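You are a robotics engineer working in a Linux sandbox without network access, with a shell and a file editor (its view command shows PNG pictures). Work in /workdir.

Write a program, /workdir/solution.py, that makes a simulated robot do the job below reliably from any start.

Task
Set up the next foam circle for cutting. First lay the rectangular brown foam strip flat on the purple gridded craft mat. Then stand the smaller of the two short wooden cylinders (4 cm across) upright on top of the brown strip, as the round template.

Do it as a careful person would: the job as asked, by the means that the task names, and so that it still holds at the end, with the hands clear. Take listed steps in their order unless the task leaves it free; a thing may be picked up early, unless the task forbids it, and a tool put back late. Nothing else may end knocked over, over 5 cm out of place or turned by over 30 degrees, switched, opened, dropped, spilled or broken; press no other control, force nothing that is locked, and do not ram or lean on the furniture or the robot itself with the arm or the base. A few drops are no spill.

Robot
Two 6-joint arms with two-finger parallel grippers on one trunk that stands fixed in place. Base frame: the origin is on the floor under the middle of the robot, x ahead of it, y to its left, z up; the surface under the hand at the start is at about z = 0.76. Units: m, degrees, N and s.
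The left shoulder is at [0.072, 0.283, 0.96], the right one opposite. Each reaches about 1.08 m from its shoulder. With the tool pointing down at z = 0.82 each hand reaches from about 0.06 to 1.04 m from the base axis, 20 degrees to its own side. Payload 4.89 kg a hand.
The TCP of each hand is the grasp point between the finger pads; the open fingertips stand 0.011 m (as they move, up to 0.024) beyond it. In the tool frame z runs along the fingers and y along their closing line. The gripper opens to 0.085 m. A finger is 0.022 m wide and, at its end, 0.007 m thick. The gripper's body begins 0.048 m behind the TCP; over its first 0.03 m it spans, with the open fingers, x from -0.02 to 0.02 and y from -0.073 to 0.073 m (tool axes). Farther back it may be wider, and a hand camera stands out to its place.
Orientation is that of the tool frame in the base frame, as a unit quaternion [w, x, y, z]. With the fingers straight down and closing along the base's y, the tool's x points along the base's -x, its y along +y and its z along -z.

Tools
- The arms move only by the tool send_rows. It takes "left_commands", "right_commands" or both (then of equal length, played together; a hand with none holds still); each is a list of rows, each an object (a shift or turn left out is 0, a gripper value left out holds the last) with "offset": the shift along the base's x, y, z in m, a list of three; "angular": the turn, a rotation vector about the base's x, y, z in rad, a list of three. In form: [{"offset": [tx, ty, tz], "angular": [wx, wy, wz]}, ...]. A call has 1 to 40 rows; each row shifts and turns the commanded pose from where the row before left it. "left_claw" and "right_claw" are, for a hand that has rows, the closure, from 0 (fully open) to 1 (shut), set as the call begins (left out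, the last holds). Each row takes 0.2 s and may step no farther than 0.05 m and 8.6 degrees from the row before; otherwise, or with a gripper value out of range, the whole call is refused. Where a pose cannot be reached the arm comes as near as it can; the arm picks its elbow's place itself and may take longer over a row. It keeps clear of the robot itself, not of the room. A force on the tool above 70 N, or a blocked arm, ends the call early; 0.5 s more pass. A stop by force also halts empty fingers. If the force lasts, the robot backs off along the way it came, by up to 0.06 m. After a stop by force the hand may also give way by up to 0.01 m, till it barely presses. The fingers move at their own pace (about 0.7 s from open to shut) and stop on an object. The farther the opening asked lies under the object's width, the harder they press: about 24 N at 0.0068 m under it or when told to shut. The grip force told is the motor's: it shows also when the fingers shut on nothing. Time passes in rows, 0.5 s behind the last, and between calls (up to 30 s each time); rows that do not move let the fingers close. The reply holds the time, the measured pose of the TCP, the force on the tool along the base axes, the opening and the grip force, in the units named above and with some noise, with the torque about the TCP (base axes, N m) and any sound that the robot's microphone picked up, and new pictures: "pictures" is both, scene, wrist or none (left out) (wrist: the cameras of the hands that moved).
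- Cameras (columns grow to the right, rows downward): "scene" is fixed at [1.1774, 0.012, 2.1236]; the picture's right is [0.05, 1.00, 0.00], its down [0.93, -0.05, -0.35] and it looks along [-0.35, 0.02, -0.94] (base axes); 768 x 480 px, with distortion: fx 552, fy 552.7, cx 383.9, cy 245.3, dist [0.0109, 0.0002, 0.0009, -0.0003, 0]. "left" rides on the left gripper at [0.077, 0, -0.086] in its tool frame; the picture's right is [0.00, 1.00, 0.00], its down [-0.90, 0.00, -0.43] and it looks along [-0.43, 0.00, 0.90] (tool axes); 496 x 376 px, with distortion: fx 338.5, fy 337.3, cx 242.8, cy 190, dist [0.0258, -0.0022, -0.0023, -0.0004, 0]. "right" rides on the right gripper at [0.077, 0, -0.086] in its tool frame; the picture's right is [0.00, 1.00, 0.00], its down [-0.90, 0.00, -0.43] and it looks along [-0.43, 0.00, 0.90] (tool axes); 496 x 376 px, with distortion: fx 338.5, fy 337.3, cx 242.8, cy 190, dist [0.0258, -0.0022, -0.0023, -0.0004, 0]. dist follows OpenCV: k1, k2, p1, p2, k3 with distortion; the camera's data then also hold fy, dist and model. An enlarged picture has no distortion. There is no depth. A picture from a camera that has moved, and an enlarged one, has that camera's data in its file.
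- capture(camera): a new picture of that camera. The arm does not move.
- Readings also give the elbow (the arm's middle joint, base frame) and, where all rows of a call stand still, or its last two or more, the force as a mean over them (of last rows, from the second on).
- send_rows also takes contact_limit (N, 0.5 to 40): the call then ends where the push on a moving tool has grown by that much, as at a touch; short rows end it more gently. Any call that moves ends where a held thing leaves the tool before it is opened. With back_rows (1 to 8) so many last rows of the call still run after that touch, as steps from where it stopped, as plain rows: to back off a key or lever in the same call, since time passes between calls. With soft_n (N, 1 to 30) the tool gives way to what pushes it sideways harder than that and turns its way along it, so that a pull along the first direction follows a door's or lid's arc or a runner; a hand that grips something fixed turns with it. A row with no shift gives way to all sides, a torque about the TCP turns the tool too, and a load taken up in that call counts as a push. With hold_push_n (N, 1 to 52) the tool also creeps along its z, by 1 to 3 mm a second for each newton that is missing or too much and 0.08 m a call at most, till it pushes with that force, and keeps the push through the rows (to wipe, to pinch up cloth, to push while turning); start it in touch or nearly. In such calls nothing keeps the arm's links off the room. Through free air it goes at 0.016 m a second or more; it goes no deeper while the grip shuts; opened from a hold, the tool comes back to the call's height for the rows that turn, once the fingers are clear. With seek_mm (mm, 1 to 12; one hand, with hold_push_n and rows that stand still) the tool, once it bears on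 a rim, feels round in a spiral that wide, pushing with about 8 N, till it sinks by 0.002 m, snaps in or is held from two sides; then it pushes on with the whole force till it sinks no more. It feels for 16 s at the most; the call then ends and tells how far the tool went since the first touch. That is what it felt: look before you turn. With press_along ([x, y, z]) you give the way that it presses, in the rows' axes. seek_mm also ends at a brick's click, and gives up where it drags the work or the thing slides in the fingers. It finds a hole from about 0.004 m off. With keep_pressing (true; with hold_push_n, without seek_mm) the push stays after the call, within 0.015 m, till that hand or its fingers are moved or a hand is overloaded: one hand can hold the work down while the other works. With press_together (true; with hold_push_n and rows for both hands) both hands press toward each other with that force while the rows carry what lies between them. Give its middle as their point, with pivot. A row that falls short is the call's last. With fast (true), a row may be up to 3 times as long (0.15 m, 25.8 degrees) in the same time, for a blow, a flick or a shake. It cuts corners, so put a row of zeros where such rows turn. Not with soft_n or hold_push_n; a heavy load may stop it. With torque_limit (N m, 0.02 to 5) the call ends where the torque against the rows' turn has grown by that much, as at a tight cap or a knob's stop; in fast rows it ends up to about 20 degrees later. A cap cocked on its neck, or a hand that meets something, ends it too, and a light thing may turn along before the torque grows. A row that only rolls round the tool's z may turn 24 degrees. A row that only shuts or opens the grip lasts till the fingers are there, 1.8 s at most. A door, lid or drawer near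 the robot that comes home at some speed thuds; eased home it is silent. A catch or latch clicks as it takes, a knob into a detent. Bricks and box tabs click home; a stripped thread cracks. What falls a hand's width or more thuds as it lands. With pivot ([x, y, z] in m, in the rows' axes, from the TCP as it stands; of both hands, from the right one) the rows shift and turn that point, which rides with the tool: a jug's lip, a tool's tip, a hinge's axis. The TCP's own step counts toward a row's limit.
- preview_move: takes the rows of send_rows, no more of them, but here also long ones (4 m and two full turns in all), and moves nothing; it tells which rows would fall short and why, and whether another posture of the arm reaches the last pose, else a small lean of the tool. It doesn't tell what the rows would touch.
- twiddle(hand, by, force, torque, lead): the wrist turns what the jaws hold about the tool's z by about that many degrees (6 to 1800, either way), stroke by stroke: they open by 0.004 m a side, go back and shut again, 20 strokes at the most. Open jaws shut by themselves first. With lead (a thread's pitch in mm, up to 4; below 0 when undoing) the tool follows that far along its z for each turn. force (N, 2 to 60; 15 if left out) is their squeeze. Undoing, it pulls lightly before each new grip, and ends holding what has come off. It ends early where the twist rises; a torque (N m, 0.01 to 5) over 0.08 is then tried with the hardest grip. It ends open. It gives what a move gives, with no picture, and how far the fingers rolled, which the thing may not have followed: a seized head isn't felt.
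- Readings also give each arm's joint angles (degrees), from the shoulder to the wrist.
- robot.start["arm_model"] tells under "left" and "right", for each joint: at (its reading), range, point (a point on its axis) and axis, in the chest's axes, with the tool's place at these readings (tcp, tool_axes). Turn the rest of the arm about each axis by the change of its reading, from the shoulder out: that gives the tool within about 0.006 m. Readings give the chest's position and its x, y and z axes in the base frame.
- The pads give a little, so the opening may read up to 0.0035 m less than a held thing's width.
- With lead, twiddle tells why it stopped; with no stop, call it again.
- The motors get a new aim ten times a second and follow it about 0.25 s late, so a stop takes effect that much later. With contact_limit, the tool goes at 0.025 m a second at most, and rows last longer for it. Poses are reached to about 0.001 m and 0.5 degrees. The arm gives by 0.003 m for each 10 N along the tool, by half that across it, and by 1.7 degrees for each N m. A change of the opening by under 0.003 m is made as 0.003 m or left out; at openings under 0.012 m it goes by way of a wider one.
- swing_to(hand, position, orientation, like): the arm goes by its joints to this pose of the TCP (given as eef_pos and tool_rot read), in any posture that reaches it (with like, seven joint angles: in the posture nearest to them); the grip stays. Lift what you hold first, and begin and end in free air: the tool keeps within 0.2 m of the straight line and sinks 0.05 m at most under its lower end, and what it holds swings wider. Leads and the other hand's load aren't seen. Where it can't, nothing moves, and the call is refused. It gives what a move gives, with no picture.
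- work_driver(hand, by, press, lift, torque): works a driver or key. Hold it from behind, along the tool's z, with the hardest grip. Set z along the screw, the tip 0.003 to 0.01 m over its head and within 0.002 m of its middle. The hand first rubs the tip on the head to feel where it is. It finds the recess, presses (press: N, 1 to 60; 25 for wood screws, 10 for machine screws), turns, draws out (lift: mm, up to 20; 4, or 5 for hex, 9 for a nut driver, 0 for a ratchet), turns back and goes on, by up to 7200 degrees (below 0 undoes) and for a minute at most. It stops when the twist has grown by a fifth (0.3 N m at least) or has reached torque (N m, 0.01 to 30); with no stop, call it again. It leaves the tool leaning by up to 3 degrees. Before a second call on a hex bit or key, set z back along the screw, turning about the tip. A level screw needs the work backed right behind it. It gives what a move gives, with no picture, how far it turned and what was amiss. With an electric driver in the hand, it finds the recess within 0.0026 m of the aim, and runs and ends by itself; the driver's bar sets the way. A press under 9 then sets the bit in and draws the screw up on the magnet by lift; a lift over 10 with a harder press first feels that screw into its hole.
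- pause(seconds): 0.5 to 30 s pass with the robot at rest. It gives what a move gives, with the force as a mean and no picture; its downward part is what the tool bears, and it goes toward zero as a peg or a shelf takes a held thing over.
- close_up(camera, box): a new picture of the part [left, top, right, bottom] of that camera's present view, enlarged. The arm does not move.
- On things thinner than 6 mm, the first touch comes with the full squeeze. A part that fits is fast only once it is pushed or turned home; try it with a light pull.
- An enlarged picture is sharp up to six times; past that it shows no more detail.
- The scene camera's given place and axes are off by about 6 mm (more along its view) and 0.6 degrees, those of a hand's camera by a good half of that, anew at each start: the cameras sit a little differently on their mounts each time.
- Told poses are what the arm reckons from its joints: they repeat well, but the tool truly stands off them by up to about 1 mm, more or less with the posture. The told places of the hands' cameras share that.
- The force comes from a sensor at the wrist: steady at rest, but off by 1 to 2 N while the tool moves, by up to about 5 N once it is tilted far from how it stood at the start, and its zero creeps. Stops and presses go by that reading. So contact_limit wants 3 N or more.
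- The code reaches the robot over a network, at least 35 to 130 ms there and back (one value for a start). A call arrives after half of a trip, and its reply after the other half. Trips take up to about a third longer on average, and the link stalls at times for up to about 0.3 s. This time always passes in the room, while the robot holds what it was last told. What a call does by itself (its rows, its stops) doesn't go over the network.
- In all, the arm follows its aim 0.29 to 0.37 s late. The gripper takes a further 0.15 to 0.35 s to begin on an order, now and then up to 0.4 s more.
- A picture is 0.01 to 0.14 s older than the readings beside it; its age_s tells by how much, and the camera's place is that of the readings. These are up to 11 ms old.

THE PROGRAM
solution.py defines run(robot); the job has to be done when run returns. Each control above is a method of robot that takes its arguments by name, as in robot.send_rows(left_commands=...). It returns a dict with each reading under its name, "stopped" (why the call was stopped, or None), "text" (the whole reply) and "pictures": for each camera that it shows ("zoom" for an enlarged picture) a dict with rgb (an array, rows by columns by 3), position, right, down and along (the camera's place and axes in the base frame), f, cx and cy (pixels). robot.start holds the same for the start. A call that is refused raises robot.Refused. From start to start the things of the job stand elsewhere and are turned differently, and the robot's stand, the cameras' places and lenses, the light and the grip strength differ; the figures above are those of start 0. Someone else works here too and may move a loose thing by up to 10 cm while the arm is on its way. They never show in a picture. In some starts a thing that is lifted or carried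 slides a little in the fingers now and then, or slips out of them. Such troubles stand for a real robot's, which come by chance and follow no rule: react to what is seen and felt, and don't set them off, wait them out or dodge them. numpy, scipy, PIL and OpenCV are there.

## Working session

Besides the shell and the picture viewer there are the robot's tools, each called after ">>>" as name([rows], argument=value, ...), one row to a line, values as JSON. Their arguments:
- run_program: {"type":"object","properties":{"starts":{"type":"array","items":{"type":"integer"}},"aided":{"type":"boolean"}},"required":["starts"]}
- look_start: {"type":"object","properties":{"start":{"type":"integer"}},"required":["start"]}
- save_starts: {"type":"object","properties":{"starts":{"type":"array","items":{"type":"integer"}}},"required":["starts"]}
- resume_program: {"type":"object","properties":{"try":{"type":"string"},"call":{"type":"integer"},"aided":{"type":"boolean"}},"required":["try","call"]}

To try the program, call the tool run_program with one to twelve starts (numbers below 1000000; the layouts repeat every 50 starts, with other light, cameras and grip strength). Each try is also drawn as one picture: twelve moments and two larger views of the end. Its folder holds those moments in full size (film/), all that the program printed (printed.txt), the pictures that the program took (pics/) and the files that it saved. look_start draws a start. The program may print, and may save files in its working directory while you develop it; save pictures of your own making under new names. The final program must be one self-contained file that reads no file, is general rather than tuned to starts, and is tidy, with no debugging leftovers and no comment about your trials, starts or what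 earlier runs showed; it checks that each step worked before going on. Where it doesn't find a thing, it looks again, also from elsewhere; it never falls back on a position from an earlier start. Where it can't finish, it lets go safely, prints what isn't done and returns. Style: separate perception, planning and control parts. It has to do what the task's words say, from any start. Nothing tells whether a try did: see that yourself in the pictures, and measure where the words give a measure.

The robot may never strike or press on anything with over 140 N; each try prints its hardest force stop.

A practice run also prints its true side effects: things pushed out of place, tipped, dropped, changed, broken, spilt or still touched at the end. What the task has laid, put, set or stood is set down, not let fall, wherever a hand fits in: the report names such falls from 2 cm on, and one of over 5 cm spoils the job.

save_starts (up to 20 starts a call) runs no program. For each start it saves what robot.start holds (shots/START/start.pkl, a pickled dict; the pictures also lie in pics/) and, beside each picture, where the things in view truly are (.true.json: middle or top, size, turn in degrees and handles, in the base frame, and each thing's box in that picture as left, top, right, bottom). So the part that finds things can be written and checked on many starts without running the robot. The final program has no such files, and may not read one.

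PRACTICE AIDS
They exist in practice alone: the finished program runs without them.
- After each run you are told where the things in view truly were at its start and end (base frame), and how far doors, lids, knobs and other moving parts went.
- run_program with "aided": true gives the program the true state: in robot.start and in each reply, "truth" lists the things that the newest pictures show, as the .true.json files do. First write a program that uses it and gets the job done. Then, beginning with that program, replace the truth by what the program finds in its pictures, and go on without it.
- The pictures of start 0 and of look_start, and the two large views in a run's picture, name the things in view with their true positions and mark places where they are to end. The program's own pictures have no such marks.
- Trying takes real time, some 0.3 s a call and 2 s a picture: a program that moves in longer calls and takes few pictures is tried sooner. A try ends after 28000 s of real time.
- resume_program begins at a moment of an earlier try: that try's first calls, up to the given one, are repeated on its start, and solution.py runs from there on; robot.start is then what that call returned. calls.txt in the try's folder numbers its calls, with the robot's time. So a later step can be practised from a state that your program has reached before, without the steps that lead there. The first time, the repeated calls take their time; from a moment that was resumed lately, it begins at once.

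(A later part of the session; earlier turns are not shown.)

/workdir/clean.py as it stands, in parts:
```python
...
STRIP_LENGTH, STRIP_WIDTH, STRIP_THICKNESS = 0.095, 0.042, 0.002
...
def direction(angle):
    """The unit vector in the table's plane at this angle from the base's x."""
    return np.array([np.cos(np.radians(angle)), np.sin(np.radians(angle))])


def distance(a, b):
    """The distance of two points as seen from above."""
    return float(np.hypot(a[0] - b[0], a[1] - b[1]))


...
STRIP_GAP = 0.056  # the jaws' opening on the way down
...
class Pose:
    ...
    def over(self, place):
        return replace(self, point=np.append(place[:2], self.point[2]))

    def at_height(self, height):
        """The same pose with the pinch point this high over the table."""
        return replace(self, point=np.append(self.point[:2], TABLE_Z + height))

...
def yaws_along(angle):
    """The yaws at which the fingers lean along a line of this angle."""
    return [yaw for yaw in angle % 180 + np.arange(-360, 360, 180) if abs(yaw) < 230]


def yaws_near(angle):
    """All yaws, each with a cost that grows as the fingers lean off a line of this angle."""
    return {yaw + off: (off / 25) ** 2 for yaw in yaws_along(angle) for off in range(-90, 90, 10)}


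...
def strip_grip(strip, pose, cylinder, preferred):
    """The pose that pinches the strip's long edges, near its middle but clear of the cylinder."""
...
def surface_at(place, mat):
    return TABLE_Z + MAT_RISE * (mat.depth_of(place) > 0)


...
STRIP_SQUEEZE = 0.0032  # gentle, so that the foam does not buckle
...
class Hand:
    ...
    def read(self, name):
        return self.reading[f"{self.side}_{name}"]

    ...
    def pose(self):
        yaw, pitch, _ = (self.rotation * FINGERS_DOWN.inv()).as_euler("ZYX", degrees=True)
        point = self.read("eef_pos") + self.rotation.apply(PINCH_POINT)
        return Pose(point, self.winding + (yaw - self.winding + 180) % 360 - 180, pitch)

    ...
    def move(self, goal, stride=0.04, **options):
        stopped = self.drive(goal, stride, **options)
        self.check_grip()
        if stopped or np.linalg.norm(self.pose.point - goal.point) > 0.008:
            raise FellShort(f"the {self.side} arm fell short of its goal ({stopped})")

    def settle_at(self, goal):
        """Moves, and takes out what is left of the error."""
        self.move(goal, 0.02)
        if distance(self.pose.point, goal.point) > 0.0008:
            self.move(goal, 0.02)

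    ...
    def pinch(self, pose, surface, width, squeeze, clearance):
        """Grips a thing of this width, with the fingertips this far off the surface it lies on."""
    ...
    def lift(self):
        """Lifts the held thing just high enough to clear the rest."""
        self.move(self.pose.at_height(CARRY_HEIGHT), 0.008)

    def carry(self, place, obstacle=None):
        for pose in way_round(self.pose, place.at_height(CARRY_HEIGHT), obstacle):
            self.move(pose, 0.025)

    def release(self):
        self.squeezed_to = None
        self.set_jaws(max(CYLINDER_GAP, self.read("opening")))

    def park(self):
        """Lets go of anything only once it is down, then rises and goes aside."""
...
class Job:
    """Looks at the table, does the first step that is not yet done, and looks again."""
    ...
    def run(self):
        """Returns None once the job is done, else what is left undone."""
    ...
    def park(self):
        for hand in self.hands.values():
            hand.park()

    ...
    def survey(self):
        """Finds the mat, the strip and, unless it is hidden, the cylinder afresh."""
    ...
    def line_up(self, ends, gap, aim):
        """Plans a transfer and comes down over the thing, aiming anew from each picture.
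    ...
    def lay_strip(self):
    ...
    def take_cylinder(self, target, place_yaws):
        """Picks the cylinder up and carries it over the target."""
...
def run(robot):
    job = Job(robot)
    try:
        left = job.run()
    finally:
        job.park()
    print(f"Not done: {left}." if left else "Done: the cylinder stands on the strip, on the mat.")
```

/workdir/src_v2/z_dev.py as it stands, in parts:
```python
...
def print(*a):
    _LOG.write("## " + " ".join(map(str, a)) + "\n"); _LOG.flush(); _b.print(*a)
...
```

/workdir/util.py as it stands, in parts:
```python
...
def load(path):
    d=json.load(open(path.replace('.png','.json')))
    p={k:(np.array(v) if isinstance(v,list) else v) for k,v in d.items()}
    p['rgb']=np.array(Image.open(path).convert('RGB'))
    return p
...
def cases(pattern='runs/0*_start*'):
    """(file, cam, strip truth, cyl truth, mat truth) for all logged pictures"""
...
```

>>> run_program(starts=[16,17,19,27,5], aided=true)

```text
start 16: the program ran to its end; ended at 37 s after 20 calls; force stops 0; side effects: none; picture: runs/013_start16/film.png
truly, at the start (base frame, m): foam strip middle [0.6, 0.109, 0.761], turned -131.0 degrees; gridded craft mat middle [0.983, -0.042, 0.765], turned -89.0 degrees; small wooden cake tier middle [0.486, 0.226, 0.77], turned 80.0 degrees; foam strip middle [0.729, -0.385, 0.761], turned -91.0 degrees; foam disc middle [0.837, -0.37, 0.765], turned -90.0 degrees; doll plate middle [0.837, -0.37, 0.765], turned -90.0 degrees; foam strip middle [0.725, -0.44, 0.761], turned -87.0 degrees; index card middle [0.715, 0.66, 0.761], turned -86.0 degrees; pencil middle [0.864, 0.346, 0.763], turned -1.0 degrees; green foam scrap middle [0.76, 0.197, 0.765], turned -90.0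 degrees; foam cookie middle [0.815, -0.445, 0.761], turned -90.0 degrees; pink foam scrap middle [0.783, 0.18, 0.765], turned -90.0 degrees; foam disc middle [0.925, -0.37, 0.765], turned -90.0 degrees; doll plate middle [0.925, -0.37, 0.765], turned -90.0 degrees; floss bobbin middle [0.921, 0.373, 0.763], turned -30.0 degrees; right mouse button middle [0.876, 0.232, 0.776], turned to -0.0 degrees (shut 0.0, open 1.0)
truly, at the end (base frame, m): foam strip middle [0.854, 0.036, 0.767], turned 138.0 degrees; gridded craft mat middle [0.983, -0.042, 0.765], turned -89.0 degrees; small wooden cake tier middle [0.486, 0.226, 0.77], turned 80.0 degrees; punch ram middle [0.74, -0.615, 0.816], slid to 0.0 (shut 0.0, open 0.022); punch lever middle [0.767, -0.615, 0.847], turned to -0.0 degrees (shut 0.0, open 20.0); punch catch drawer middle [0.721, -0.615, 0.769], slid to 0.0 (shut 0.0, open 0.062); index card middle [0.715, 0.66, 0.761], turned -86.0 degrees; circle punch middle [0.755, -0.615, 0.8], turned -90.0 degrees; foam strip middle [0.725, -0.44, 0.761], turned -87.0 degrees; glue dish middle [0.72, -0.745, 0.771], turned -90.0 degrees; rubber stamp middle [0.73, 0.8, 0.799], turned -80.0 degrees; foam strip middle [0.729, -0.385, 0.761], turned -91.0 degrees
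truly, parts that move: right mouse button turns from 0 (shut) to 1 (open) degrees: -0 at the start, -0 to -0 on the way, -0 at the end; punch lever turns from 0 (shut) to 20 (open) degrees: -0 at the start, -0 to -0 on the way, -0 at the end; punch ram slides from 0 (shut) to 22 (open) mm: 0 at the start, 0 to 0 on the way, 0 at the end; punch catch drawer slides from 0 (shut) to 62 (open) mm: 0 at the start, 0 to 0 on the way, 0 at the end; left mouse button turns from 0 (shut) to 1 (open) degrees: -0 at the start, -0 to -0 on the way, -0 at the end
the thing slipped out of the fingers
carries without a slip: 1 grip 0.1

start 17: the program ran to its end; ended at 82 s after 30 calls; force stops 0; side effects: none; picture: runs/013_start17/film.png
truly, at the start (base frame, m): foam strip middle [0.583, -0.198, 0.761], turned 53.0 degrees; gridded craft mat middle [0.983, -0.041, 0.765], turned -89.0 degrees; small wooden cake tier middle [0.627, 0.086, 0.77], turned 126.0 degrees; foam strip middle [0.729, -0.385, 0.761], turned -91.0 degrees; foam strip middle [0.725, -0.44, 0.761], turned -87.0 degrees; green foam scrap middle [0.76, 0.197, 0.765], turned -90.0 degrees; pink foam scrap middle [0.783, 0.18, 0.765], turned -90.0 degrees; foam cookie middle [0.815, -0.445, 0.761], turned -90.0 degrees; punch lever middle [0.767, -0.615, 0.847], turned to -0.0 degrees (shut 0.0, open 20.0); foam disc middle [0.837, -0.37, 0.765], turned -90.0 degrees; doll plate middle [0.837, -0.37, 0.765], turned -90.0 degrees; punch ram middle [0.74, -0.615, 0.816], slid to 0.0 (shut 0.0, open 0.022); scroll wheel middle [0.873, 0.22, 0.777], turned to 0.0 degrees (shut 0.0, open 360.0); right mouse button middle [0.876, 0.233, 0.776], turned to -0.0 degrees (shut 0.0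, open 1.0); pencil middle [0.863, 0.346, 0.763], turned -1.0 degrees; left mouse button middle [0.879, 0.208, 0.776], turned to -0.0 degrees (shut 0.0, open 1.0)
truly, at the end (base frame, m): foam strip middle [0.583, -0.198, 0.761], turned 54.0 degrees; gridded craft mat middle [0.983, -0.041, 0.765], turned -89.0 degrees; small wooden cake tier middle [0.627, 0.086, 0.77], turned 126.0 degrees; punch ram middle [0.74, -0.615, 0.816], slid to 0.0 (shut 0.0, open 0.022); punch lever middle [0.767, -0.615, 0.847], turned to -0.0 degrees (shut 0.0, open 20.0); punch catch drawer middle [0.721, -0.615, 0.769], slid to 0.0 (shut 0.0, open 0.062); circle punch middle [0.755, -0.615, 0.8], turned -90.0 degrees; foam strip middle [0.725, -0.44, 0.761], turned -87.0 degrees; glue dish middle [0.72, -0.745, 0.771], turned -90.0 degrees; foam strip middle [0.729, -0.385, 0.761], turned -91.0 degrees
truly, parts that move: punch lever turns from 0 (shut) to 20 (open) degrees: -0 at the start, -0 to -0 on the way, -0 at the end; punch ram slides from 0 (shut) to 22 (open) mm: 0 at the start, 0 to 0 on the way, 0 at the end; scroll wheel turns from 0 (shut) to 360 (open) degrees: 0 at the start, 0 to 0 on the way, 0 at the end; right mouse button turns from 0 (shut) to 1 (open) degrees: -0 at the start, -0 to -0 on the way, -0 at the end; left mouse button turns from 0 (shut) to 1 (open) degrees: -0 at the start, -0 to -0 on the way, -0 at the end; punch catch drawer slides from 0 (shut) to 62 (open) mm: 0 at the start, 0 to 0 on the way, 0 at the end
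carries without a slip: 12 grip 7.5

start 19: the program ran to its end; ended at 95 s after 30 calls; force stops 0; side effects: none; picture: runs/013_start19/film.png
truly, at the start (base frame, m): foam strip middle [0.441, -0.267, 0.761], turned -27.0 degrees; gridded craft mat middle [0.983, 0.009, 0.765], turned -89.0 degrees; small wooden cake tier middle [0.529, 0.038, 0.77], turned -75.0 degrees; foam strip middle [0.729, -0.335, 0.761], turned -91.0 degrees; foam strip middle [0.725, -0.39, 0.761], turned -87.0 degrees; green foam scrap middle [0.76, 0.247, 0.765], turned -90.0 degrees; pink foam scrap middle [0.783, 0.23, 0.765], turned -90.0 degrees; punch lever middle [0.767, -0.565, 0.847], turned to -0.0 degrees (shut 0.0, open 20.0); punch ram middle [0.74, -0.565, 0.816], slid to 0.0 (shut 0.0, open 0.022); foam cookie middle [0.815, -0.395, 0.761], turned -90.0 degrees; foam disc middle [0.837, -0.32, 0.765], turned -90.0 degrees; doll plate middle [0.837, -0.32, 0.765], turned -90.0 degrees; punch catch drawer middle [0.721, -0.565, 0.769], slid to 0.0 (shut 0.0, open 0.062); circle punch middle [0.755, -0.565, 0.8], turned -90.0 degrees; foam cookie middle [0.84, -0.43, 0.761], turned -90.0 degrees; large wooden cake tier middle [0.835, -0.485, 0.77], turned -90.0 degrees
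truly, at the end (base frame, m): foam strip middle [0.442, -0.267, 0.761], turned -27.0 degrees; gridded craft mat middle [0.983, 0.009, 0.765], turned -89.0 degrees; small wooden cake tier middle [0.529, 0.038, 0.77], turned -75.0 degrees; punch ram middle [0.74, -0.565, 0.816], slid to 0.0 (shut 0.0, open 0.022); punch lever middle [0.767, -0.565, 0.847], turned to -0.0 degrees (shut 0.0, open 20.0); punch catch drawer middle [0.721, -0.565, 0.769], slid to 0.0 (shut 0.0, open 0.062); glue dish middle [0.72, -0.695, 0.771], turned -90.0 degrees; circle punch middle [0.755, -0.565, 0.8], turned -90.0 degrees; index card middle [0.715, 0.71, 0.761], turned -86.0 degrees; foam strip middle [0.725, -0.39, 0.761], turned -87.0 degrees
truly, parts that move: punch lever turns from 0 (shut) to 20 (open) degrees: -0 at the start, -0 to -0 on the way, -0 at the end; punch ram slides from 0 (shut) to 22 (open) mm: 0 at the start, 0 to 0 on the way, 0 at the end; punch catch drawer slides from 0 (shut) to 62 (open) mm: 0 at the start, 0 to 0 on the way, 0 at the end; left mouse button turns from 0 (shut) to 1 (open) degrees: -0 at the start, -0 to -0 on the way, -0 at the end; scroll wheel turns from 0 (shut) to 360 (open) degrees: 0 at the start, 0 to 0 on the way, 0 at the end; right mouse button turns from 0 (shut) to 1 (open) degrees: -0 at the start, -0 to -0 on the way, -0 at the end
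carries without a slip: 12 grip 13.3

start 27: the program ran to its end; ended at 95 s after 30 calls; force stops 0; side effects: none; picture: runs/013_start27/film.png
truly, at the start (base frame, m): foam strip middle [0.379, -0.323, 0.761], turned -47.0 degrees; gridded craft mat middle [0.933, -0.092, 0.765], turned -89.0 degrees; small wooden cake tier middle [0.434, 0.193, 0.77], turned 122.0 degrees; foam strip middle [0.679, -0.435, 0.761], turned -91.0 degrees; foam disc middle [0.787, -0.42, 0.765], turned -90.0 degrees; green foam scrap middle [0.71, 0.147, 0.765], turned -90.0 degrees; doll plate middle [0.787, -0.42, 0.765], turned -90.0 degrees; foam strip middle [0.675, -0.49, 0.761], turned -87.0 degrees; pink foam scrap middle [0.733, 0.13, 0.765], turned -90.0 degrees; foam cookie middle [0.765, -0.495, 0.761], turned -90.0 degrees; scroll wheel middle [0.823, 0.17, 0.777], turned to 0.0 degrees (shut 0.0, open 360.0); right mouse button middle [0.826, 0.182, 0.776], turned to -0.0 degrees (shut 0.0, open 1.0); pencil middle [0.814, 0.296, 0.763], turned -1.0 degrees; left mouse button middle [0.829, 0.158, 0.776], turned to -0.0 degrees (shut 0.0, open 1.0); foam disc middle [0.875, -0.42, 0.765], turned -90.0 degrees; foam cookie middle [0.79, -0.53, 0.761], turned -90.0 degrees
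truly, at the end (base frame, m): foam strip middle [0.379, -0.322, 0.761], turned -46.0 degrees; gridded craft mat middle [0.933, -0.092, 0.765], turned -89.0 degrees; small wooden cake tier middle [0.434, 0.193, 0.77], turned 122.0 degrees; punch lever middle [0.717, -0.665, 0.847], turned to -0.0 degrees (shut 0.0, open 20.0); punch ram middle [0.69, -0.665, 0.816], slid to 0.0 (shut 0.0, open 0.022); index card middle [0.665, 0.61, 0.761], turned -86.0 degrees; punch catch drawer middle [0.671, -0.665, 0.769], slid to 0.0 (shut 0.0, open 0.062); foam strip middle [0.675, -0.49, 0.761], turned -87.0 degrees; circle punch middle [0.705, -0.665, 0.8], turned -90.0 degrees; foam strip middle [0.679, -0.435, 0.761], turned -91.0 degrees; glue dish middle [0.67, -0.795, 0.771], turned -90.0 degrees; large wooden cake tier middle [0.785, -0.585, 0.77], turned -90.0 degrees; foam cookie middle [0.765, -0.495, 0.761], turned -90.0 degrees; foam cookie middle [0.79, -0.53, 0.761], turned -90.0 degrees; foam disc middle [0.787, -0.42, 0.765], turned -90.0 degrees
truly, parts that move: scroll wheel turns from 0 (shut) to 360 (open) degrees: 0 at the start, 0 to 0 on the way, 0 at the end; right mouse button turns from 0 (shut) to 1 (open) degrees: -0 at the start, -0 to -0 on the way, -0 at the end; left mouse button turns from 0 (shut) to 1 (open) degrees: -0 at the start, -0 to -0 on the way, -0 at the end; middle right desk drawer slides from 0 (shut) to 320 (open) mm: 0 at the start, 0 to 0 on the way, 0 at the end; punch lever turns from 0 (shut) to 20 (open) degrees: -0 at the start, -0 to -0 on the way, -0 at the end; punch ram slides from 0 (shut) to 22 (open) mm: 0 at the start, 0 to 0 on the way, 0 at the end; punch catch drawer slides from 0 (shut) to 62 (open) mm: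 0 at the start, 0 to 0 on the way, 0 at the end
carries without a slip: 12 grip 5.7

start 5: the program ran to its end; ended at 89 s after 30 calls; force stops 0; side effects: none; picture: runs/013_start5/film.png
truly, at the start (base frame, m): foam strip middle [0.605, -0.131, 0.761], turned -53.0 degrees; gridded craft mat middle [1.033, -0.042, 0.765], turned -89.0 degrees; small wooden cake tier middle [0.685, 0.316, 0.77], turned 81.0 degrees; foam strip middle [0.779, -0.385, 0.761], turned -91.0 degrees; foam strip middle [0.775, -0.44, 0.761], turned -87.0 degrees; green foam scrap middle [0.81, 0.197, 0.765], turned -90.0 degrees; pink foam scrap middle [0.833, 0.18, 0.765], turned -90.0 degrees; pencil middle [0.914, 0.346, 0.763], turned -1.0 degrees; foam disc middle [0.887, -0.37, 0.765], turned -90.0 degrees; doll plate middle [0.887, -0.37, 0.765], turned -90.0 degrees; foam cookie middle [0.865, -0.445, 0.761], turned -90.0 degrees; right mouse button middle [0.926, 0.232, 0.776], turned to -0.0 degrees (shut 0.0, open 1.0); scroll wheel middle [0.923, 0.22, 0.777], turned to 0.0 degrees (shut 0.0, open 360.0); left mouse button middle [0.929, 0.208, 0.776], turned to -0.0 degrees (shut 0.0, open 1.0); index card middle [0.765, 0.66, 0.761], turned -86.0 degrees; foam cookie middle [0.89, -0.48, 0.761], turned -90.0 degrees
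truly, at the end (base frame, m): foam strip middle [0.607, -0.131, 0.761], turned -54.0 degrees; gridded craft mat middle [1.033, -0.042, 0.765], turned -89.0 degrees; small wooden cake tier middle [0.685, 0.316, 0.77], turned 81.0 degrees; punch ram middle [0.79, -0.615, 0.816], slid to 0.0 (shut 0.0, open 0.022); punch lever middle [0.817, -0.615, 0.847], turned to -0.0 degrees (shut 0.0, open 20.0); punch catch drawer middle [0.771, -0.615, 0.769], slid to 0.0 (shut 0.0, open 0.062); index card middle [0.765, 0.66, 0.761], turned -86.0 degrees; circle punch middle [0.805, -0.615, 0.8], turned -90.0 degrees; foam strip middle [0.775, -0.44, 0.761], turned -87.0 degrees; glue dish middle [0.77, -0.745, 0.771], turned -90.0 degrees
truly, parts that move: right mouse button turns from 0 (shut) to 1 (open) degrees: -0 at the start, -0 to -0 on the way, -0 at the end; scroll wheel turns from 0 (shut) to 360 (open) degrees: 0 at the start, 0 to 0 on the way, 0 at the end; left mouse button turns from 0 (shut) to 1 (open) degrees: -0 at the start, -0 to -0 on the way, -0 at the end; punch ram slides from 0 (shut) to 22 (open) mm: 0 at the start, 0 to 0 on the way, 0 at the end; punch lever turns from 0 (shut) to 20 (open) degrees: -0 at the start, -0 to -0 on the way, -0 at the end; punch catch drawer slides from 0 (shut) to 62 (open) mm: 0 at the start, 0 to 0 on the way, 0 at the end
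carries without a slip: 12 grip 6.9
```

```bash
cd /workdir && python - <<'E'
import json,glob
for i in range(40):
    t=json.load(open(f'shots/{i}/pics/000_scene.true.json'))['things']
    c=[x for x in t if 'calendar' in x['name']]; m=[x for x in t if 'mat' in x['name']]
    if c: print(i,c[0]['centre'],c[0]['size'],c[0]['yaw'],m[0]['centre']); 
print(json.dumps(t[0]))
import numpy as np
for i in range(40):
    t=json.load(open(f'shots/{i}/pics/000_scene.true.json'))['things']
    m=np.array(t[1]['centre'][:2]); print(i,(np.array(t[0]['centre'][:2])-m).round(2),(np.array(t[2]['centre'][:2])-m).round(2),end=' | ')
E
```

```text
21 [0.954, 0.016, 0.762] [0.56, 0.431, 0.004] -90.0 [0.983, -0.041, 0.765]
31 [0.954, 0.016, 0.762] [0.56, 0.431, 0.004] -90.0 [0.983, -0.041, 0.765]
{"name": "foam strip", "centre": [0.54, -0.329, 0.761], "size": [0.042, 0.095, 0.002], "yaw": 62.0, "tilt": 0, "foot_top_z": [0.76, 0.762], "box": [305, 173, 332, 207]}
0 [-0.48 -0.03] [-0.38  0.29] | 1 [-0.38  0.05] [-0.4 -0.1] | 2 [-0.46 -0.25] [-0.39 -0.08] | 3 [-0.46 -0.18] [-0.33 -0.05] | 4 [-0.34  0.02] [-0.48 -0.08] | 5 [-0.43 -0.09] [-0.35  0.36] | 6 [-0.42  0.04] [-0.34  0.27] | 7 [-0.36 -0.17] [-0.56  0.01] | 8 [-0.37 -0.01] [-0.5   0.26] | 9 [-0.4  -0.24] [-0.34  0.26] | 10 [-0.37 -0.07] [-0.54  0.28] | 11 [-0.48 -0.28] [-0.33 -0.02] | 12 [-0.52 -0.18] [-0.41  0.06] | 13 [-0.41 -0.07] [-0.56 -0.05] | 14 [-0.55 -0.05] [-0.42 -0.03] | 15 [-0.35  0.06] [-0.36  0.18] | 16 [-0.38  0.15] [-0.5   0.27] | 17 [-0.4  -0.16] [-0.36  0.13] | 18 [-0.56  0.05] [-0.58  0.3 ] | 19 [-0.54 -0.28] [-0.45  0.03] | 20 [-0.56  0.17] [-0.51  0.15] | 21 [-0.56 -0.07] [-0.38 -0.1 ] | 22 [-0.51 -0.12] [-0.43  0.08] | 23 [-0.34 -0.13] [-0.43 -0.04] | 24 [-0.35 -0.13] [-0.48  0.17] | 25 [-0.42 -0.23] [-0.45  0.11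] | 26 [-0.54  0.11] [-0.35  0.28] | 27 [-0.55 -0.23] [-0.5   0.29] | 28 [-0.47 -0.02] [-0.49  0.11] | 29 [-0.39 -0.2 ] [-0.55  0.29] | 30 [-0.48 -0.26] [-0.37 -0.06] | 31 [-0.38 -0.23] [-0.43  0.02] | 32 [-0.44  0.1 ] [-0.56  0.18] | 33 [-0.48 -0.28] [-0.5   0.12] | 34 [-0.56  0.05] [-0.42 -0.02] | 35 [-0.4  -0.13] [-0.43  0.28] | 36 [-0.54 -0.17] [-0.44  0.01] | 37 [-0.46 -0.19] [-0.56  0.24] | 38 [-0.51  0.12] [-0.4   0.33] | 39 [-0.49 -0.29] [-0.36  0.06] | 
```

```bash
cd /workdir && cat > exp_setup_head.py <<'E'

def _things(robot):
    T = robot.start["truth"]
    return T if isinstance(T, list) else T["things"]

def _put_strip(job, spot, angle):
    ends = job.strip.centre, yaws_along(job.strip.angle), spot, dict.fromkeys(yaws_along(angle), 0)
    hand, pick, place = job.line_up(ends, STRIP_GAP, job.aim_at_strip)
    pick = strip_grip(job.strip, pick, job.cylinder, 0)
    hand.pinch(pick, surface_at(pick.point, job.mat), STRIP_WIDTH, STRIP_SQUEEZE, 0.0)
    hand.lift(); hand.carry(place, job.cylinder)
    hand.move(hand.pose.at_height(0.022)); hand.release(); hand.park()

def _put_cylinder(job, spot, yaws=None):
    hand, pick, place = job.take_cylinder(spot, yaws or yaws_near(0))
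    hand.settle_at(place.over(spot - 0.005 * place.ahead).at_height(0.025)); hand.release(); hand.park()

def _run(robot):
    T = _things(robot)
    mat = np.array(next(t for t in T if "craft mat" in t["name"])["centre"][:2])
    key = tuple(next(t for t in T if t["name"] == "foam strip")["centre"][:2])
    job = Job(robot)
    case = min(CASES, key=lambda k: distance(k, key))
    for step in CASES[case]:
        job.survey()
        if step[0] == "strip":
            _put_strip(job, mat + step[1:3], step[3])
        elif step[0] == "lay":
            job.lay_strip()
        elif step[0] == "cyl":
            _put_cylinder(job, mat + step[1:3])
        elif step[0] == "cyl_by_strip":
            d = job.strip.angle
            _put_cylinder(job, job.strip.centre + step[1] * direction(d) + step[2] * direction(d + 90), yaws_near(d))
    job.cylinder_home = None
    print("set up", CASES[case])
    left = job.run()
    job.park()
    print("left:", left)
E
cat > mkexp.py <<'E'
import json,sys
def mk(cases):
    out={}
    for i,c in cases.items():
        t=json.load(open(f'shots/{i%50}/pics/000_scene.true.json'))['things']
        out[tuple(t[0]['centre'][:2])]=c
    open('solution.py','w').write(open('clean.py').read()+open('src/z_dev.py').read()+open('exp_setup_head.py').read()+f"\nCASES = {out!r}\n")
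E
python - <<'E'
from mkexp import mk
mk({17:[("strip",-0.2445,-0.1,90)],19:[("strip",-0.269,-0.1,90)],27:[("strip",-0.2565,-0.1,80)],5:[("strip",-0.165,-0.05,90)],1:[("strip",-0.2645,-0.1,45)],14:[("strip",-0.2325,-0.1,95)]})
E
```

```text
(no output)
```

>>> run_program(starts=[17,19,27,5,1,14], aided=true)

```text
start 17: the program ran to its end; ended at 102 s after 64 calls; force stops 0; side effects: none; picture: runs/014_start17/film.png
truly, at the start (base frame, m): foam strip middle [0.583, -0.198, 0.761], turned 53.0 degrees; gridded craft mat middle [0.983, -0.041, 0.765], turned -89.0 degrees; small wooden cake tier middle [0.627, 0.086, 0.77], turned 126.0 degrees; foam strip middle [0.729, -0.385, 0.761], turned -91.0 degrees; foam strip middle [0.725, -0.44, 0.761], turned -87.0 degrees; green foam scrap middle [0.76, 0.197, 0.765], turned -90.0 degrees; pink foam scrap middle [0.783, 0.18, 0.765], turned -90.0 degrees; foam cookie middle [0.815, -0.445, 0.761], turned -90.0 degrees; punch lever middle [0.767, -0.615, 0.847], turned to -0.0 degrees (shut 0.0, open 20.0); foam disc middle [0.837, -0.37, 0.765], turned -90.0 degrees; doll plate middle [0.837, -0.37, 0.765], turned -90.0 degrees; punch ram middle [0.74, -0.615, 0.816], slid to 0.0 (shut 0.0, open 0.022); scroll wheel middle [0.873, 0.22, 0.777], turned to 0.0 degrees (shut 0.0, open 360.0); right mouse button middle [0.876, 0.233, 0.776], turned to -0.0 degrees (shut 0.0, open 1.0); pencil middle [0.863, 0.346, 0.763], turned -1.0 degrees; left mouse button middle [0.879, 0.208, 0.776], turned to -0.0 degrees (shut 0.0, open 1.0)
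truly, at the end (base frame, m): foam strip middle [0.921, 0.008, 0.767], turned 79.0 degrees; gridded craft mat middle [0.984, -0.041, 0.765], turned -89.0 degrees; small wooden cake tier middle [0.92, 0.008, 0.778], turned 121.0 degrees; punch ram middle [0.74, -0.615, 0.816], slid to 0.0 (shut 0.0, open 0.022); punch lever middle [0.767, -0.615, 0.847], turned to -0.0 degrees (shut 0.0, open 20.0); punch catch drawer middle [0.721, -0.615, 0.769], slid to 0.0 (shut 0.0, open 0.062); circle punch middle [0.755, -0.615, 0.8], turned -90.0 degrees; foam strip middle [0.725, -0.44, 0.761], turned -87.0 degrees; glue dish middle [0.72, -0.745, 0.771], turned -90.0 degrees; foam strip middle [0.729, -0.385, 0.761], turned -91.0 degrees
truly, parts that move: punch lever turns from 0 (shut) to 20 (open) degrees: -0 at the start, -0 to -0 on the way, -0 at the end; punch ram slides from 0 (shut) to 22 (open) mm: 0 at the start, 0 to 0 on the way, 0 at the end; scroll wheel turns from 0 (shut) to 360 (open) degrees: 0 at the start, 0 to 0 on the way, -0 at the end; right mouse button turns from 0 (shut) to 1 (open) degrees: -0 at the start, -0 to -0 on the way, -0 at the end; left mouse button turns from 0 (shut) to 1 (open) degrees: -0 at the start, -0 to -0 on the way, -0 at the end; punch catch drawer slides from 0 (shut) to 62 (open) mm: 0 at the start, 0 to 0 on the way, 0 at the end
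set up [('strip', -0.2445, -0.1, 90)]
The cylinder stands 0.1 mm along and 0.5 mm across from the strip's middle.
left: None

start 19: the program ran to its end; ended at 462 s after 329 calls; force stops 0; side effects: none; picture: runs/014_start19/film.png
truly, at the start (base frame, m): foam strip middle [0.441, -0.267, 0.761], turned -27.0 degrees; gridded craft mat middle [0.983, 0.009, 0.765], turned -89.0 degrees; small wooden cake tier middle [0.529, 0.038, 0.77], turned -75.0 degrees; foam strip middle [0.729, -0.335, 0.761], turned -91.0 degrees; foam strip middle [0.725, -0.39, 0.761], turned -87.0 degrees; green foam scrap middle [0.76, 0.247, 0.765], turned -90.0 degrees; pink foam scrap middle [0.783, 0.23, 0.765], turned -90.0 degrees; punch lever middle [0.767, -0.565, 0.847], turned to -0.0 degrees (shut 0.0, open 20.0); punch ram middle [0.74, -0.565, 0.816], slid to 0.0 (shut 0.0, open 0.022); foam cookie middle [0.815, -0.395, 0.761], turned -90.0 degrees; foam disc middle [0.837, -0.32, 0.765], turned -90.0 degrees; doll plate middle [0.837, -0.32, 0.765], turned -90.0 degrees; punch catch drawer middle [0.721, -0.565, 0.769], slid to 0.0 (shut 0.0, open 0.062); circle punch middle [0.755, -0.565, 0.8], turned -90.0 degrees; foam cookie middle [0.84, -0.43, 0.761], turned -90.0 degrees; large wooden cake tier middle [0.835, -0.485, 0.77], turned -90.0 degrees
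truly, at the end (base frame, m): foam strip middle [0.713, -0.089, 0.761], turned -1.0 degrees; gridded craft mat middle [0.984, 0.008, 0.765], turned -89.0 degrees; small wooden cake tier middle [0.529, 0.038, 0.77], turned -75.0 degrees; punch ram middle [0.74, -0.565, 0.816], slid to 0.0 (shut 0.0, open 0.022); punch lever middle [0.767, -0.565, 0.847], turned to -0.0 degrees (shut 0.0, open 20.0); punch catch drawer middle [0.721, -0.565, 0.769], slid to 0.0 (shut 0.0, open 0.062); glue dish middle [0.72, -0.695, 0.771], turned -90.0 degrees; circle punch middle [0.755, -0.565, 0.8], turned -90.0 degrees; index card middle [0.715, 0.71, 0.761], turned -86.0 degrees; foam strip middle [0.725, -0.39, 0.761], turned -87.0 degrees
truly, parts that move: punch lever turns from 0 (shut) to 20 (open) degrees: -0 at the start, -0 to -0 on the way, -0 at the end; punch ram slides from 0 (shut) to 22 (open) mm: 0 at the start, 0 to 0 on the way, 0 at the end; punch catch drawer slides from 0 (shut) to 62 (open) mm: 0 at the start, 0 to 0 on the way, 0 at the end; left mouse button turns from 0 (shut) to 1 (open) degrees: -0 at the start, -0 to -0 on the way, -0 at the end; scroll wheel turns from 0 (shut) to 360 (open) degrees: 0 at the start, 0 to 0 on the way, -0 at the end; right mouse button turns from 0 (shut) to 1 (open) degrees: -0 at the start, -0 to -0 on the way, -0 at the end
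set up [('strip', -0.269, -0.1, 90)]
Setback: the hand's camera did not see the thing.
Setback: the strip was not seen.
Setback: the fingers did not close on the thing.
Setback: the fingers did not close on the thing.
Setback: the fingers did not close on the thing.
Setback: the fingers did not close on the thing.
Setback: the fingers did not close on the thing.
Setback: the fingers did not close on the thing.
Setback: the fingers did not close on the thing.
Setback: the fingers did not close on the thing.
Setback: the fingers did not close on the thing.
Setback: the fingers did not close on the thing.
Setback: the fingers did not close on the thing.
Setback: the fingers did not close on the thing.
Setback: the fingers did not close on the thing.
Setback: the fingers did not close on the thing.
Setback: the fingers did not close on the thing.
Setback: the fingers did not close on the thing.
Setback: the fingers did not close on the thing.
Setback: the fingers did not close on the thing.
left: the strip is not on the mat, nor the cylinder on the strip

start 27: the program ran to its end; ended at 444 s after 302 calls; force stops 0; side effects: none; picture: runs/014_start27/film.png
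truly, at the start (base frame, m): foam strip middle [0.379, -0.323, 0.761], turned -47.0 degrees; gridded craft mat middle [0.933, -0.092, 0.765], turned -89.0 degrees; small wooden cake tier middle [0.434, 0.193, 0.77], turned 122.0 degrees; foam strip middle [0.679, -0.435, 0.761], turned -91.0 degrees; foam disc middle [0.787, -0.42, 0.765], turned -90.0 degrees; green foam scrap middle [0.71, 0.147, 0.765], turned -90.0 degrees; doll plate middle [0.787, -0.42, 0.765], turned -90.0 degrees; foam strip middle [0.675, -0.49, 0.761], turned -87.0 degrees; pink foam scrap middle [0.733, 0.13, 0.765], turned -90.0 degrees; foam cookie middle [0.765, -0.495, 0.761], turned -90.0 degrees; scroll wheel middle [0.823, 0.17, 0.777], turned to 0.0 degrees (shut 0.0, open 360.0); right mouse button middle [0.826, 0.182, 0.776], turned to -0.0 degrees (shut 0.0, open 1.0); pencil middle [0.814, 0.296, 0.763], turned -1.0 degrees; left mouse button middle [0.829, 0.158, 0.776], turned to -0.0 degrees (shut 0.0, open 1.0); foam disc middle [0.875, -0.42, 0.765], turned -90.0 degrees; foam cookie middle [0.79, -0.53, 0.761], turned -90.0 degrees
truly, at the end (base frame, m): foam strip middle [0.66, -0.193, 0.764], turned -10.0 degrees; gridded craft mat middle [0.934, -0.092, 0.765], turned -89.0 degrees; small wooden cake tier middle [0.434, 0.193, 0.77], turned 122.0 degrees; punch lever middle [0.717, -0.665, 0.847], turned to -0.0 degrees (shut 0.0, open 20.0); punch ram middle [0.69, -0.665, 0.816], slid to 0.0 (shut 0.0, open 0.022); index card middle [0.665, 0.61, 0.761], turned -86.0 degrees; punch catch drawer middle [0.671, -0.665, 0.769], slid to 0.0 (shut 0.0, open 0.062); foam strip middle [0.675, -0.49, 0.761], turned -87.0 degrees; circle punch middle [0.705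, -0.665, 0.8], turned -90.0 degrees; foam strip middle [0.679, -0.435, 0.761], turned -91.0 degrees; glue dish middle [0.67, -0.795, 0.771], turned -90.0 degrees; large wooden cake tier middle [0.785, -0.585, 0.77], turned -90.0 degrees; foam cookie middle [0.765, -0.495, 0.761], turned -90.0 degrees; foam cookie middle [0.79, -0.53, 0.761], turned -90.0 degrees
truly, parts that move: scroll wheel turns from 0 (shut) to 360 (open) degrees: 0 at the start, 0 to 0 on the way, 0 at the end; right mouse button turns from 0 (shut) to 1 (open) degrees: -0 at the start, -0 to -0 on the way, -0 at the end; left mouse button turns from 0 (shut) to 1 (open) degrees: -0 at the start, -0 to -0 on the way, -0 at the end; middle right desk drawer slides from 0 (shut) to 320 (open) mm: 0 at the start, 0 to 0 on the way, 0 at the end; punch lever turns from 0 (shut) to 20 (open) degrees: -0 at the start, -0 to -0 on the way, -0 at the end; punch ram slides from 0 (shut) to 22 (open) mm: 0 at the start, 0 to 0 on the way, 0 at the end; punch catch drawer slides from 0 (shut) to 62 (open) mm: 0 at the start, 0 to 0 on the way, 0 at the end
set up [('strip', -0.2565, -0.1, 80)]
Setback: the fingers did not close on the thing.
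Setback: the fingers did not close on the thing.
Setback: the fingers did not close on the thing.
Setback: the fingers did not close on the thing.
Setback: the fingers did not close on the thing.
Setback: the fingers did not close on the thing.
Setback: the fingers did not close on the thing.
Setback: the fingers did not close on the thing.
Setback: the fingers did not close on the thing.
Setback: the fingers did not close on the thing.
Setback: the fingers did not close on the thing.
Setback: the fingers did not close on the thing.
Setback: the fingers did not close on the thing.
Setback: the fingers did not close on the thing.
Setback: the fingers did not close on the thing.
Setback: the fingers did not close on the thing.
Setback: the fingers did not close on the thing.
Setback: the thing slipped out of the fingers.
Setback: the fingers did not close on the thing.
Setback: the fingers did not close on the thing.
left: the strip is not on the mat, nor the cylinder on the strip

start 5: the program ran to its end; ended at 314 s after 191 calls; force stops 0; side effects: none; picture: runs/014_start5/film.png
truly, at the start (base frame, m): foam strip middle [0.605, -0.131, 0.761], turned -53.0 degrees; gridded craft mat middle [1.033, -0.042, 0.765], turned -89.0 degrees; small wooden cake tier middle [0.685, 0.316, 0.77], turned 81.0 degrees; foam strip middle [0.779, -0.385, 0.761], turned -91.0 degrees; foam strip middle [0.775, -0.44, 0.761], turned -87.0 degrees; green foam scrap middle [0.81, 0.197, 0.765], turned -90.0 degrees; pink foam scrap middle [0.833, 0.18, 0.765], turned -90.0 degrees; pencil middle [0.914, 0.346, 0.763], turned -1.0 degrees; foam disc middle [0.887, -0.37, 0.765], turned -90.0 degrees; doll plate middle [0.887, -0.37, 0.765],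 turned -90.0 degrees; foam cookie middle [0.865, -0.445, 0.761], turned -90.0 degrees; right mouse button middle [0.926, 0.232, 0.776], turned to -0.0 degrees (shut 0.0, open 1.0); scroll wheel middle [0.923, 0.22, 0.777], turned to 0.0 degrees (shut 0.0, open 360.0); left mouse button middle [0.929, 0.208, 0.776], turned to -0.0 degrees (shut 0.0, open 1.0); index card middle [0.765, 0.66, 0.761], turned -86.0 degrees; foam cookie middle [0.89, -0.48, 0.761], turned -90.0 degrees
truly, at the end (base frame, m): foam strip middle [0.97, 0.003, 0.767], turned -60.0 degrees; gridded craft mat middle [1.034, -0.041, 0.765], turned -89.0 degrees; small wooden cake tier middle [0.97, 0.003, 0.778], turned 60.0 degrees; punch ram middle [0.79, -0.615, 0.816], slid to 0.0 (shut 0.0, open 0.022); punch lever middle [0.817, -0.615, 0.847], turned to -0.0 degrees (shut 0.0, open 20.0); punch catch drawer middle [0.771, -0.615, 0.769], slid to 0.0 (shut 0.0, open 0.062); index card middle [0.765, 0.66, 0.761], turned -86.0 degrees; circle punch middle [0.805, -0.615, 0.8], turned -90.0 degrees; foam strip middle [0.775, -0.44, 0.761], turned -87.0 degrees; glue dish middle [0.77, -0.745, 0.771], turned -90.0 degrees
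truly, parts that move: right mouse button turns from 0 (shut) to 1 (open) degrees: -0 at the start, -0 to -0 on the way, -0 at the end; scroll wheel turns from 0 (shut) to 360 (open) degrees: 0 at the start, 0 to 0 on the way, 0 at the end; left mouse button turns from 0 (shut) to 1 (open) degrees: -0 at the start, -0 to -0 on the way, -0 at the end; punch ram slides from 0 (shut) to 22 (open) mm: 0 at the start, 0 to 0 on the way, 0 at the end; punch lever turns from 0 (shut) to 20 (open) degrees: -0 at the start, -0 to -0 on the way, -0 at the end; punch catch drawer slides from 0 (shut) to 62 (open) mm: 0 at the start, 0 to 0 on the way, 0 at the end
set up [('strip', -0.165, -0.05, 90)]
Setback: the fingers did not close on the thing.
Setback: the fingers did not close on the thing.
Setback: the fingers did not close on the thing.
Setback: the thing slipped out of the fingers.
Setback: the fingers did not close on the thing.
Setback: the fingers did not close on the thing.
Setback: the fingers did not close on the thing.
Setback: the fingers did not close on the thing.
Setback: the fingers did not close on the thing.
The cylinder stands -0.5 mm along and 0.2 mm across from the strip's middle.
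left: None

start 1: the program crashed; ended at 23 s after 15 calls; force stops 0; side effects: foam strip was let fall 3 cm into its place; picture: runs/014_start1/film.png
truly, at the start (base frame, m): foam strip middle [0.6, 0.012, 0.761], turned 58.0 degrees; gridded craft mat middle [0.983, -0.042, 0.765], turned -89.0 degrees; small wooden cake tier middle [0.579, -0.14, 0.77], turned 99.0 degrees; foam strip middle [0.729, -0.385, 0.761], turned -91.0 degrees; green foam scrap middle [0.76, 0.197, 0.765], turned -90.0 degrees; foam strip middle [0.725, -0.44, 0.761], turned -87.0 degrees; pink foam scrap middle [0.783, 0.18, 0.765], turned -90.0 degrees; foam disc middle [0.837, -0.37, 0.765], turned -90.0 degrees; doll plate middle [0.837, -0.37, 0.765], turned -90.0 degrees; foam cookie middle [0.815, -0.445, 0.761], turned -90.0 degrees; scroll wheel middle [0.873, 0.22, 0.777], turned to 0.0 degrees (shut 0.0, open 360.0); right mouse button middle [0.876, 0.232, 0.776], turned to -0.0 degrees (shut 0.0, open 1.0); pencil middle [0.864, 0.346, 0.763], turned -1.0 degrees; left mouse button middle [0.879, 0.208, 0.776], turned to -0.0 degrees (shut 0.0, open 1.0); punch lever middle [0.767, -0.615, 0.847], turned to -0.0 degrees (shut 0.0, open 20.0); punch ram middle [0.74, -0.615, 0.816], slid to 0.0 (shut 0.0, open 0.022)
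truly, at the end (base frame, m): foam strip middle [0.625, -0.02, 0.761], turned 71.0 degrees; gridded craft mat middle [0.983, -0.042, 0.765], turned -89.0 degrees; small wooden cake tier middle [0.579, -0.14, 0.77], turned 99.0 degrees; green foam scrap middle [0.76, 0.197, 0.765], turned -90.0 degrees; pink foam scrap middle [0.783, 0.18, 0.765], turned -90.0 degrees; desk pad calendar middle [0.954, 0.016, 0.762], turned -90.0 degrees; left mouse button middle [0.879, 0.208, 0.776], turned to -0.0 degrees (shut 0.0, open 1.0); scroll wheel middle [0.873, 0.22, 0.777], turned to 0.0 degrees (shut 0.0, open 360.0); foam strip middle [0.729, -0.385, 0.761], turned -91.0 degrees; right mouse button middle [0.876, 0.232, 0.776], turned to -0.0 degrees (shut 0.0, open 1.0); computer mouse middle [0.904, 0.223, 0.776], turned -83.0 degrees; index card middle [0.715, 0.66, 0.761], turned -86.0 degrees; foam disc middle [0.837, -0.37, 0.765], turned -90.0 degrees; doll plate middle [0.837, -0.37, 0.765], turned -90.0 degrees; foam strip middle [0.725, -0.44, 0.761], turned -87.0 degrees; foam offcut middle [1.05, -0.094, 0.767], its own corners [[1.001, -0.034, 0.768], [0.988, -0.159, 0.767], [1.107, -0.138, 0.767], [1.041, -0.013, 0.77]], 100% lying open
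truly, parts that move: scroll wheel turns from 0 (shut) to 360 (open) degrees: 0 at the start, 0 to 0 on the way, 0 at the end; right mouse button turns from 0 (shut) to 1 (open) degrees: -0 at the start, -0 to -0 on the way, -0 at the end; left mouse button turns from 0 (shut) to 1 (open) degrees: -0 at the start, -0 to -0 on the way, -0 at the end; punch lever turns from 0 (shut) to 20 (open) degrees: -0 at the start, -0 to -0 on the way, -0 at the end; punch ram slides from 0 (shut) to 22 (open) mm: 0 at the start, 0 to 0 on the way, 0 at the end; punch catch drawer slides from 0 (shut) to 62 (open) mm: 0 at the start, 0 to 0 on the way, 0 at the end
Traceback (most recent call last):
  File "solution.py", line 998, in run
    _run(_Spy(robot))
    ~~~~^^^^^^^^^^^^^
  File "solution.py", line 1025, in _run
    _put_strip(job, mat + step[1:3], step[3])
    ~~~~~~~~~~^^^^^^^^^^^^^^^^^^^^^^^^^^^^^^^
  File "solution.py", line 1009, in _put_strip
    hand.lift(); hand.carry(place, job.cylinder)
                 ~~~~~~~~~~^^^^^^^^^^^^^^^^^^^^^
  File "solution.py", line 709, in carry
    self.move(pose, 0.025)
    ~~~~~~~~~^^^^^^^^^^^^^
  File "solution.py", line 654, in move
    self.check_grip()
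    ~~~~~~~~~~~~~~~^^
  File "solution.py", line 650, in check_grip
    raise Setback("the thing slipped out of the fingers")
<run_path>.Setback: the thing slipped out of the fingers

start 14: the program ran to its end; ended at 110 s after 69 calls; force stops 0; side effects: none; picture: runs/014_start14/film.png
truly, at the start (base frame, m): foam strip middle [0.432, -0.087, 0.761], turned -65.0 degrees; gridded craft mat middle [0.983, -0.041, 0.765], turned -89.0 degrees; small wooden cake tier middle [0.561, -0.07, 0.77], turned 111.0 degrees; green foam scrap middle [0.76, 0.197, 0.765], turned -90.0 degrees; pink foam scrap middle [0.783, 0.18, 0.765], turned -90.0 degrees; foam strip middle [0.729, -0.385, 0.761], turned -91.0 degrees; scroll wheel middle [0.873, 0.22, 0.777], turned to 0.0 degrees (shut 0.0, open 360.0); left mouse button middle [0.879, 0.208, 0.776], turned to -0.0 degrees (shut 0.0, open 1.0); foam strip middle [0.725, -0.44, 0.761], turned -87.0 degrees; right mouse button middle [0.876, 0.233, 0.776], turned to -0.0 degrees (shut 0.0, open 1.0); computer mouse middle [0.903, 0.224, 0.776], turned -83.0 degrees; pencil middle [0.863, 0.346, 0.763], turned -1.0 degrees; punch lever middle [0.767, -0.615, 0.847], turned to -0.0 degrees (shut 0.0, open 20.0); punch ram middle [0.74, -0.615, 0.816], slid to 0.0 (shut 0.0, open 0.022); foam cookie middle [0.815, -0.445, 0.761], turned -90.0 degrees; foam disc middle [0.837, -0.37, 0.765], turned -90.0 degrees
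truly, at the end (base frame, m): foam strip middle [0.931, 0.007, 0.767], turned 81.0 degrees; gridded craft mat middle [0.984, -0.042, 0.765], turned -89.0 degrees; small wooden cake tier middle [0.931, 0.006, 0.778], turned 109.0 degrees; punch ram middle [0.74, -0.615, 0.816], slid to 0.0 (shut 0.0, open 0.022); punch lever middle [0.767, -0.615, 0.847], turned to -0.0 degrees (shut 0.0, open 20.0); punch catch drawer middle [0.721, -0.615, 0.769], slid to 0.0 (shut 0.0, open 0.062); index card middle [0.715, 0.66, 0.761], turned -86.0 degrees; circle punch middle [0.755, -0.615, 0.8], turned -90.0 degrees; foam strip middle [0.725, -0.44, 0.761], turned -87.0 degrees; glue dish middle [0.72, -0.745, 0.771], turned -90.0 degrees; rubber stamp middle [0.73, 0.8, 0.799], turned -80.0 degrees; foam strip middle [0.729, -0.385, 0.761], turned -91.0 degrees
truly, parts that move: scroll wheel turns from 0 (shut) to 360 (open) degrees: 0 at the start, 0 to 0 on the way, -0 at the end; left mouse button turns from 0 (shut) to 1 (open) degrees: -0 at the start, -0 to -0 on the way, -0 at the end; right mouse button turns from 0 (shut) to 1 (open) degrees: -0 at the start, -0 to -0 on the way, -0 at the end; punch lever turns from 0 (shut) to 20 (open) degrees: -0 at the start, -0 to -0 on the way, -0 at the end; punch ram slides from 0 (shut) to 22 (open) mm: 0 at the start, 0 to 0 on the way, 0 at the end; punch catch drawer slides from 0 (shut) to 62 (open) mm: 0 at the start, 0 to 0 on the way, 0 at the end
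set up [('strip', -0.2325, -0.1, 95)]
The cylinder stands 0.2 mm along and 0.5 mm across from the strip's middle.
left: None
```

```bash
cd /workdir && sed -n 17,50p runs/014_start19/log.txt | cut -c1-200 | sed 's/J\[[^]]*\]//'; ls runs/014_start19/pics | head -30
```

```text
17 send right t=25.2 n=3 [0.7136, -0.0888, 0.8064] F[0.8, 1.0, 0.5] op=0.0607 g=0.1  
18 send right t=26.6 n=4 [0.7134, -0.0881, 0.9242] F[1.6, 0.4, -1.0] op=0.0607 g=0.0  
19 send right t=30.1 n=14 [0.4894, -0.5798, 1.0623] F[-0.6, -0.3, -0.9] op=0.0607 g=0.0  
## set up [('strip', -0.269, -0.1, 90)]
20 capt scene t=None [('foam ', [0.713, -0.089, 0.761], -1.0, 0), ('small', [0.529, 0.038, 0.77], -75.0, 0)]
21 prev right t=None [('foam ', [0.713, -0.089, 0.761], -1.0, 0), ('small', [0.529, 0.038, 0.77], -75.0, 0)]
22 send right t=35.1 n=14 [0.7102, -0.0856, 0.9235] F[1.7, 0.3, -0.4] op=0.057 g=0.3  
23 capt right t=None [('foam ', [0.713, -0.089, 0.761], -1.0, 0), ('small', [0.529, 0.038, 0.77], -75.0, 0)]
## Setback: the hand's camera did not see the thing.
24 send right t=38.9 n=14 [0.4897, -0.5802, 1.0633] F[0.6, 0.6, -0.4] op=0.057 g=0.0  
25 capt scene t=None [('foam ', [0.713, -0.089, 0.761], -1.0, 0), ('small', [0.529, 0.038, 0.77], -75.0, 0)]
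26 clos scene t=None [('foam ', [0.713, -0.089, 0.761], -1.0, 0), ('small', [0.529, 0.038, 0.77], -75.0, 0)]
27 clos scene t=None [('foam ', [0.713, -0.089, 0.761], -1.0, 0), ('small', [0.529, 0.038, 0.77], -75.0, 0)]
28 clos scene t=None [('foam ', [0.713, -0.089, 0.761], -1.0, 0), ('small', [0.529, 0.038, 0.77], -75.0, 0)]
29 clos scene t=None [('foam ', [0.713, -0.089, 0.761], -1.0, 0), ('small', [0.529, 0.038, 0.77], -75.0, 0)]
30 send left t=42.7 n=10 [0.4474, 0.2004, 1.115] F[0.2, -1.0, 0.0] op=0.0851 g=0.0  
31 capt left t=None [('foam ', [0.713, -0.089, 0.761], -1.0, 0), ('small', [0.529, 0.038, 0.77], -75.0, 0)]
32 send left t=44.3 n=4 [0.5943, 0.2503, 1.1128] F[-0.3, -1.2, 0.2] op=0.0851 g=0.1  
33 capt left t=None [('foam ', [0.713, -0.089, 0.761], -1.0, 0), ('small', [0.529, 0.038, 0.77], -75.0, 0)]
34 send left t=46.3 n=6 [0.7089, 0.0788, 1.1118] F[0.5, 0.0, -0.3] op=0.0851 g=0.1  
35 capt left t=None [('foam ', [0.713, -0.089, 0.761], -1.0, 0), ('small', [0.529, 0.038, 0.77], -75.0, 0)]
36 send left t=49.9 n=14 [0.4888, 0.5804, 1.0632] F[0.9, 0.0, -0.3] op=0.0851 g=0.2  
37 send right t=52.6 n=10 [0.4473, -0.2005, 1.1139] F[-0.3, -0.2, 0.4] op=0.057 g=0.1  
38 capt right t=None [('foam ', [0.713, -0.089, 0.761], -1.0, 0), ('small', [0.529, 0.038, 0.77], -75.0, 0)]
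39 send right t=54.1 n=4 [0.5942, -0.2502, 1.114] F[0.0, 0.8, -0.8] op=0.057 g=0.0  
40 capt right t=None [('foam ', [0.713, -0.089, 0.761], -1.0, 0), ('small', [0.529, 0.038, 0.77], -75.0, 0)]
41 send right t=56.1 n=6 [0.7089, -0.0796, 1.1126] F[0.1, -0.1, 0.0] op=0.057 g=0.1  
42 capt right t=None [('foam ', [0.713, -0.089, 0.761], -1.0, 0), ('small', [0.529, 0.038, 0.77], -75.0, 0)]
43 send right t=59.8 n=14 [0.4885, -0.5796, 1.0624] F[0.5, -0.1, -0.3] op=0.057 g=0.0  
## Setback: the strip was not seen.
44 capt scene t=None [('foam ', [0.713, -0.089, 0.761], -1.0, 0), ('small', [0.529, 0.038, 0.77], -75.0, 0)]
45 prev right t=None [('foam ', [0.713, -0.089, 0.761], -1.0, 0), ('small', [0.529, 0.038, 0.77], -75.0, 0)]
46 send right t=65.2 n=14 [0.7102, -0.0851, 0.9232] F[1.3, 0.2, -0.3] op=0.057 g=0.0  
47 capt right t=None [('foam ', [0.713, -0.089, 0.761], -1.0, 0), ('small', [0.529, 0.038, 0.77], -75.0, 0)]
000_left.json
000_left.png
000_right.json
000_right.png
000_scene.json
000_scene.png
003_scene.json
003_scene.png
006_right.json
006_right.png
010_right.json
010_right.png
024_scene.json
024_scene.png
027_right.json
027_right.png
030_scene.json
030_scene.png
031_zoom.json
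031_zoom.png
032_zoom.json
032_zoom.png
033_zoom.json
033_zoom.png
034_zoom.json
034_zoom.png
036_left.json
036_left.png
039_left.json
039_left.png
```

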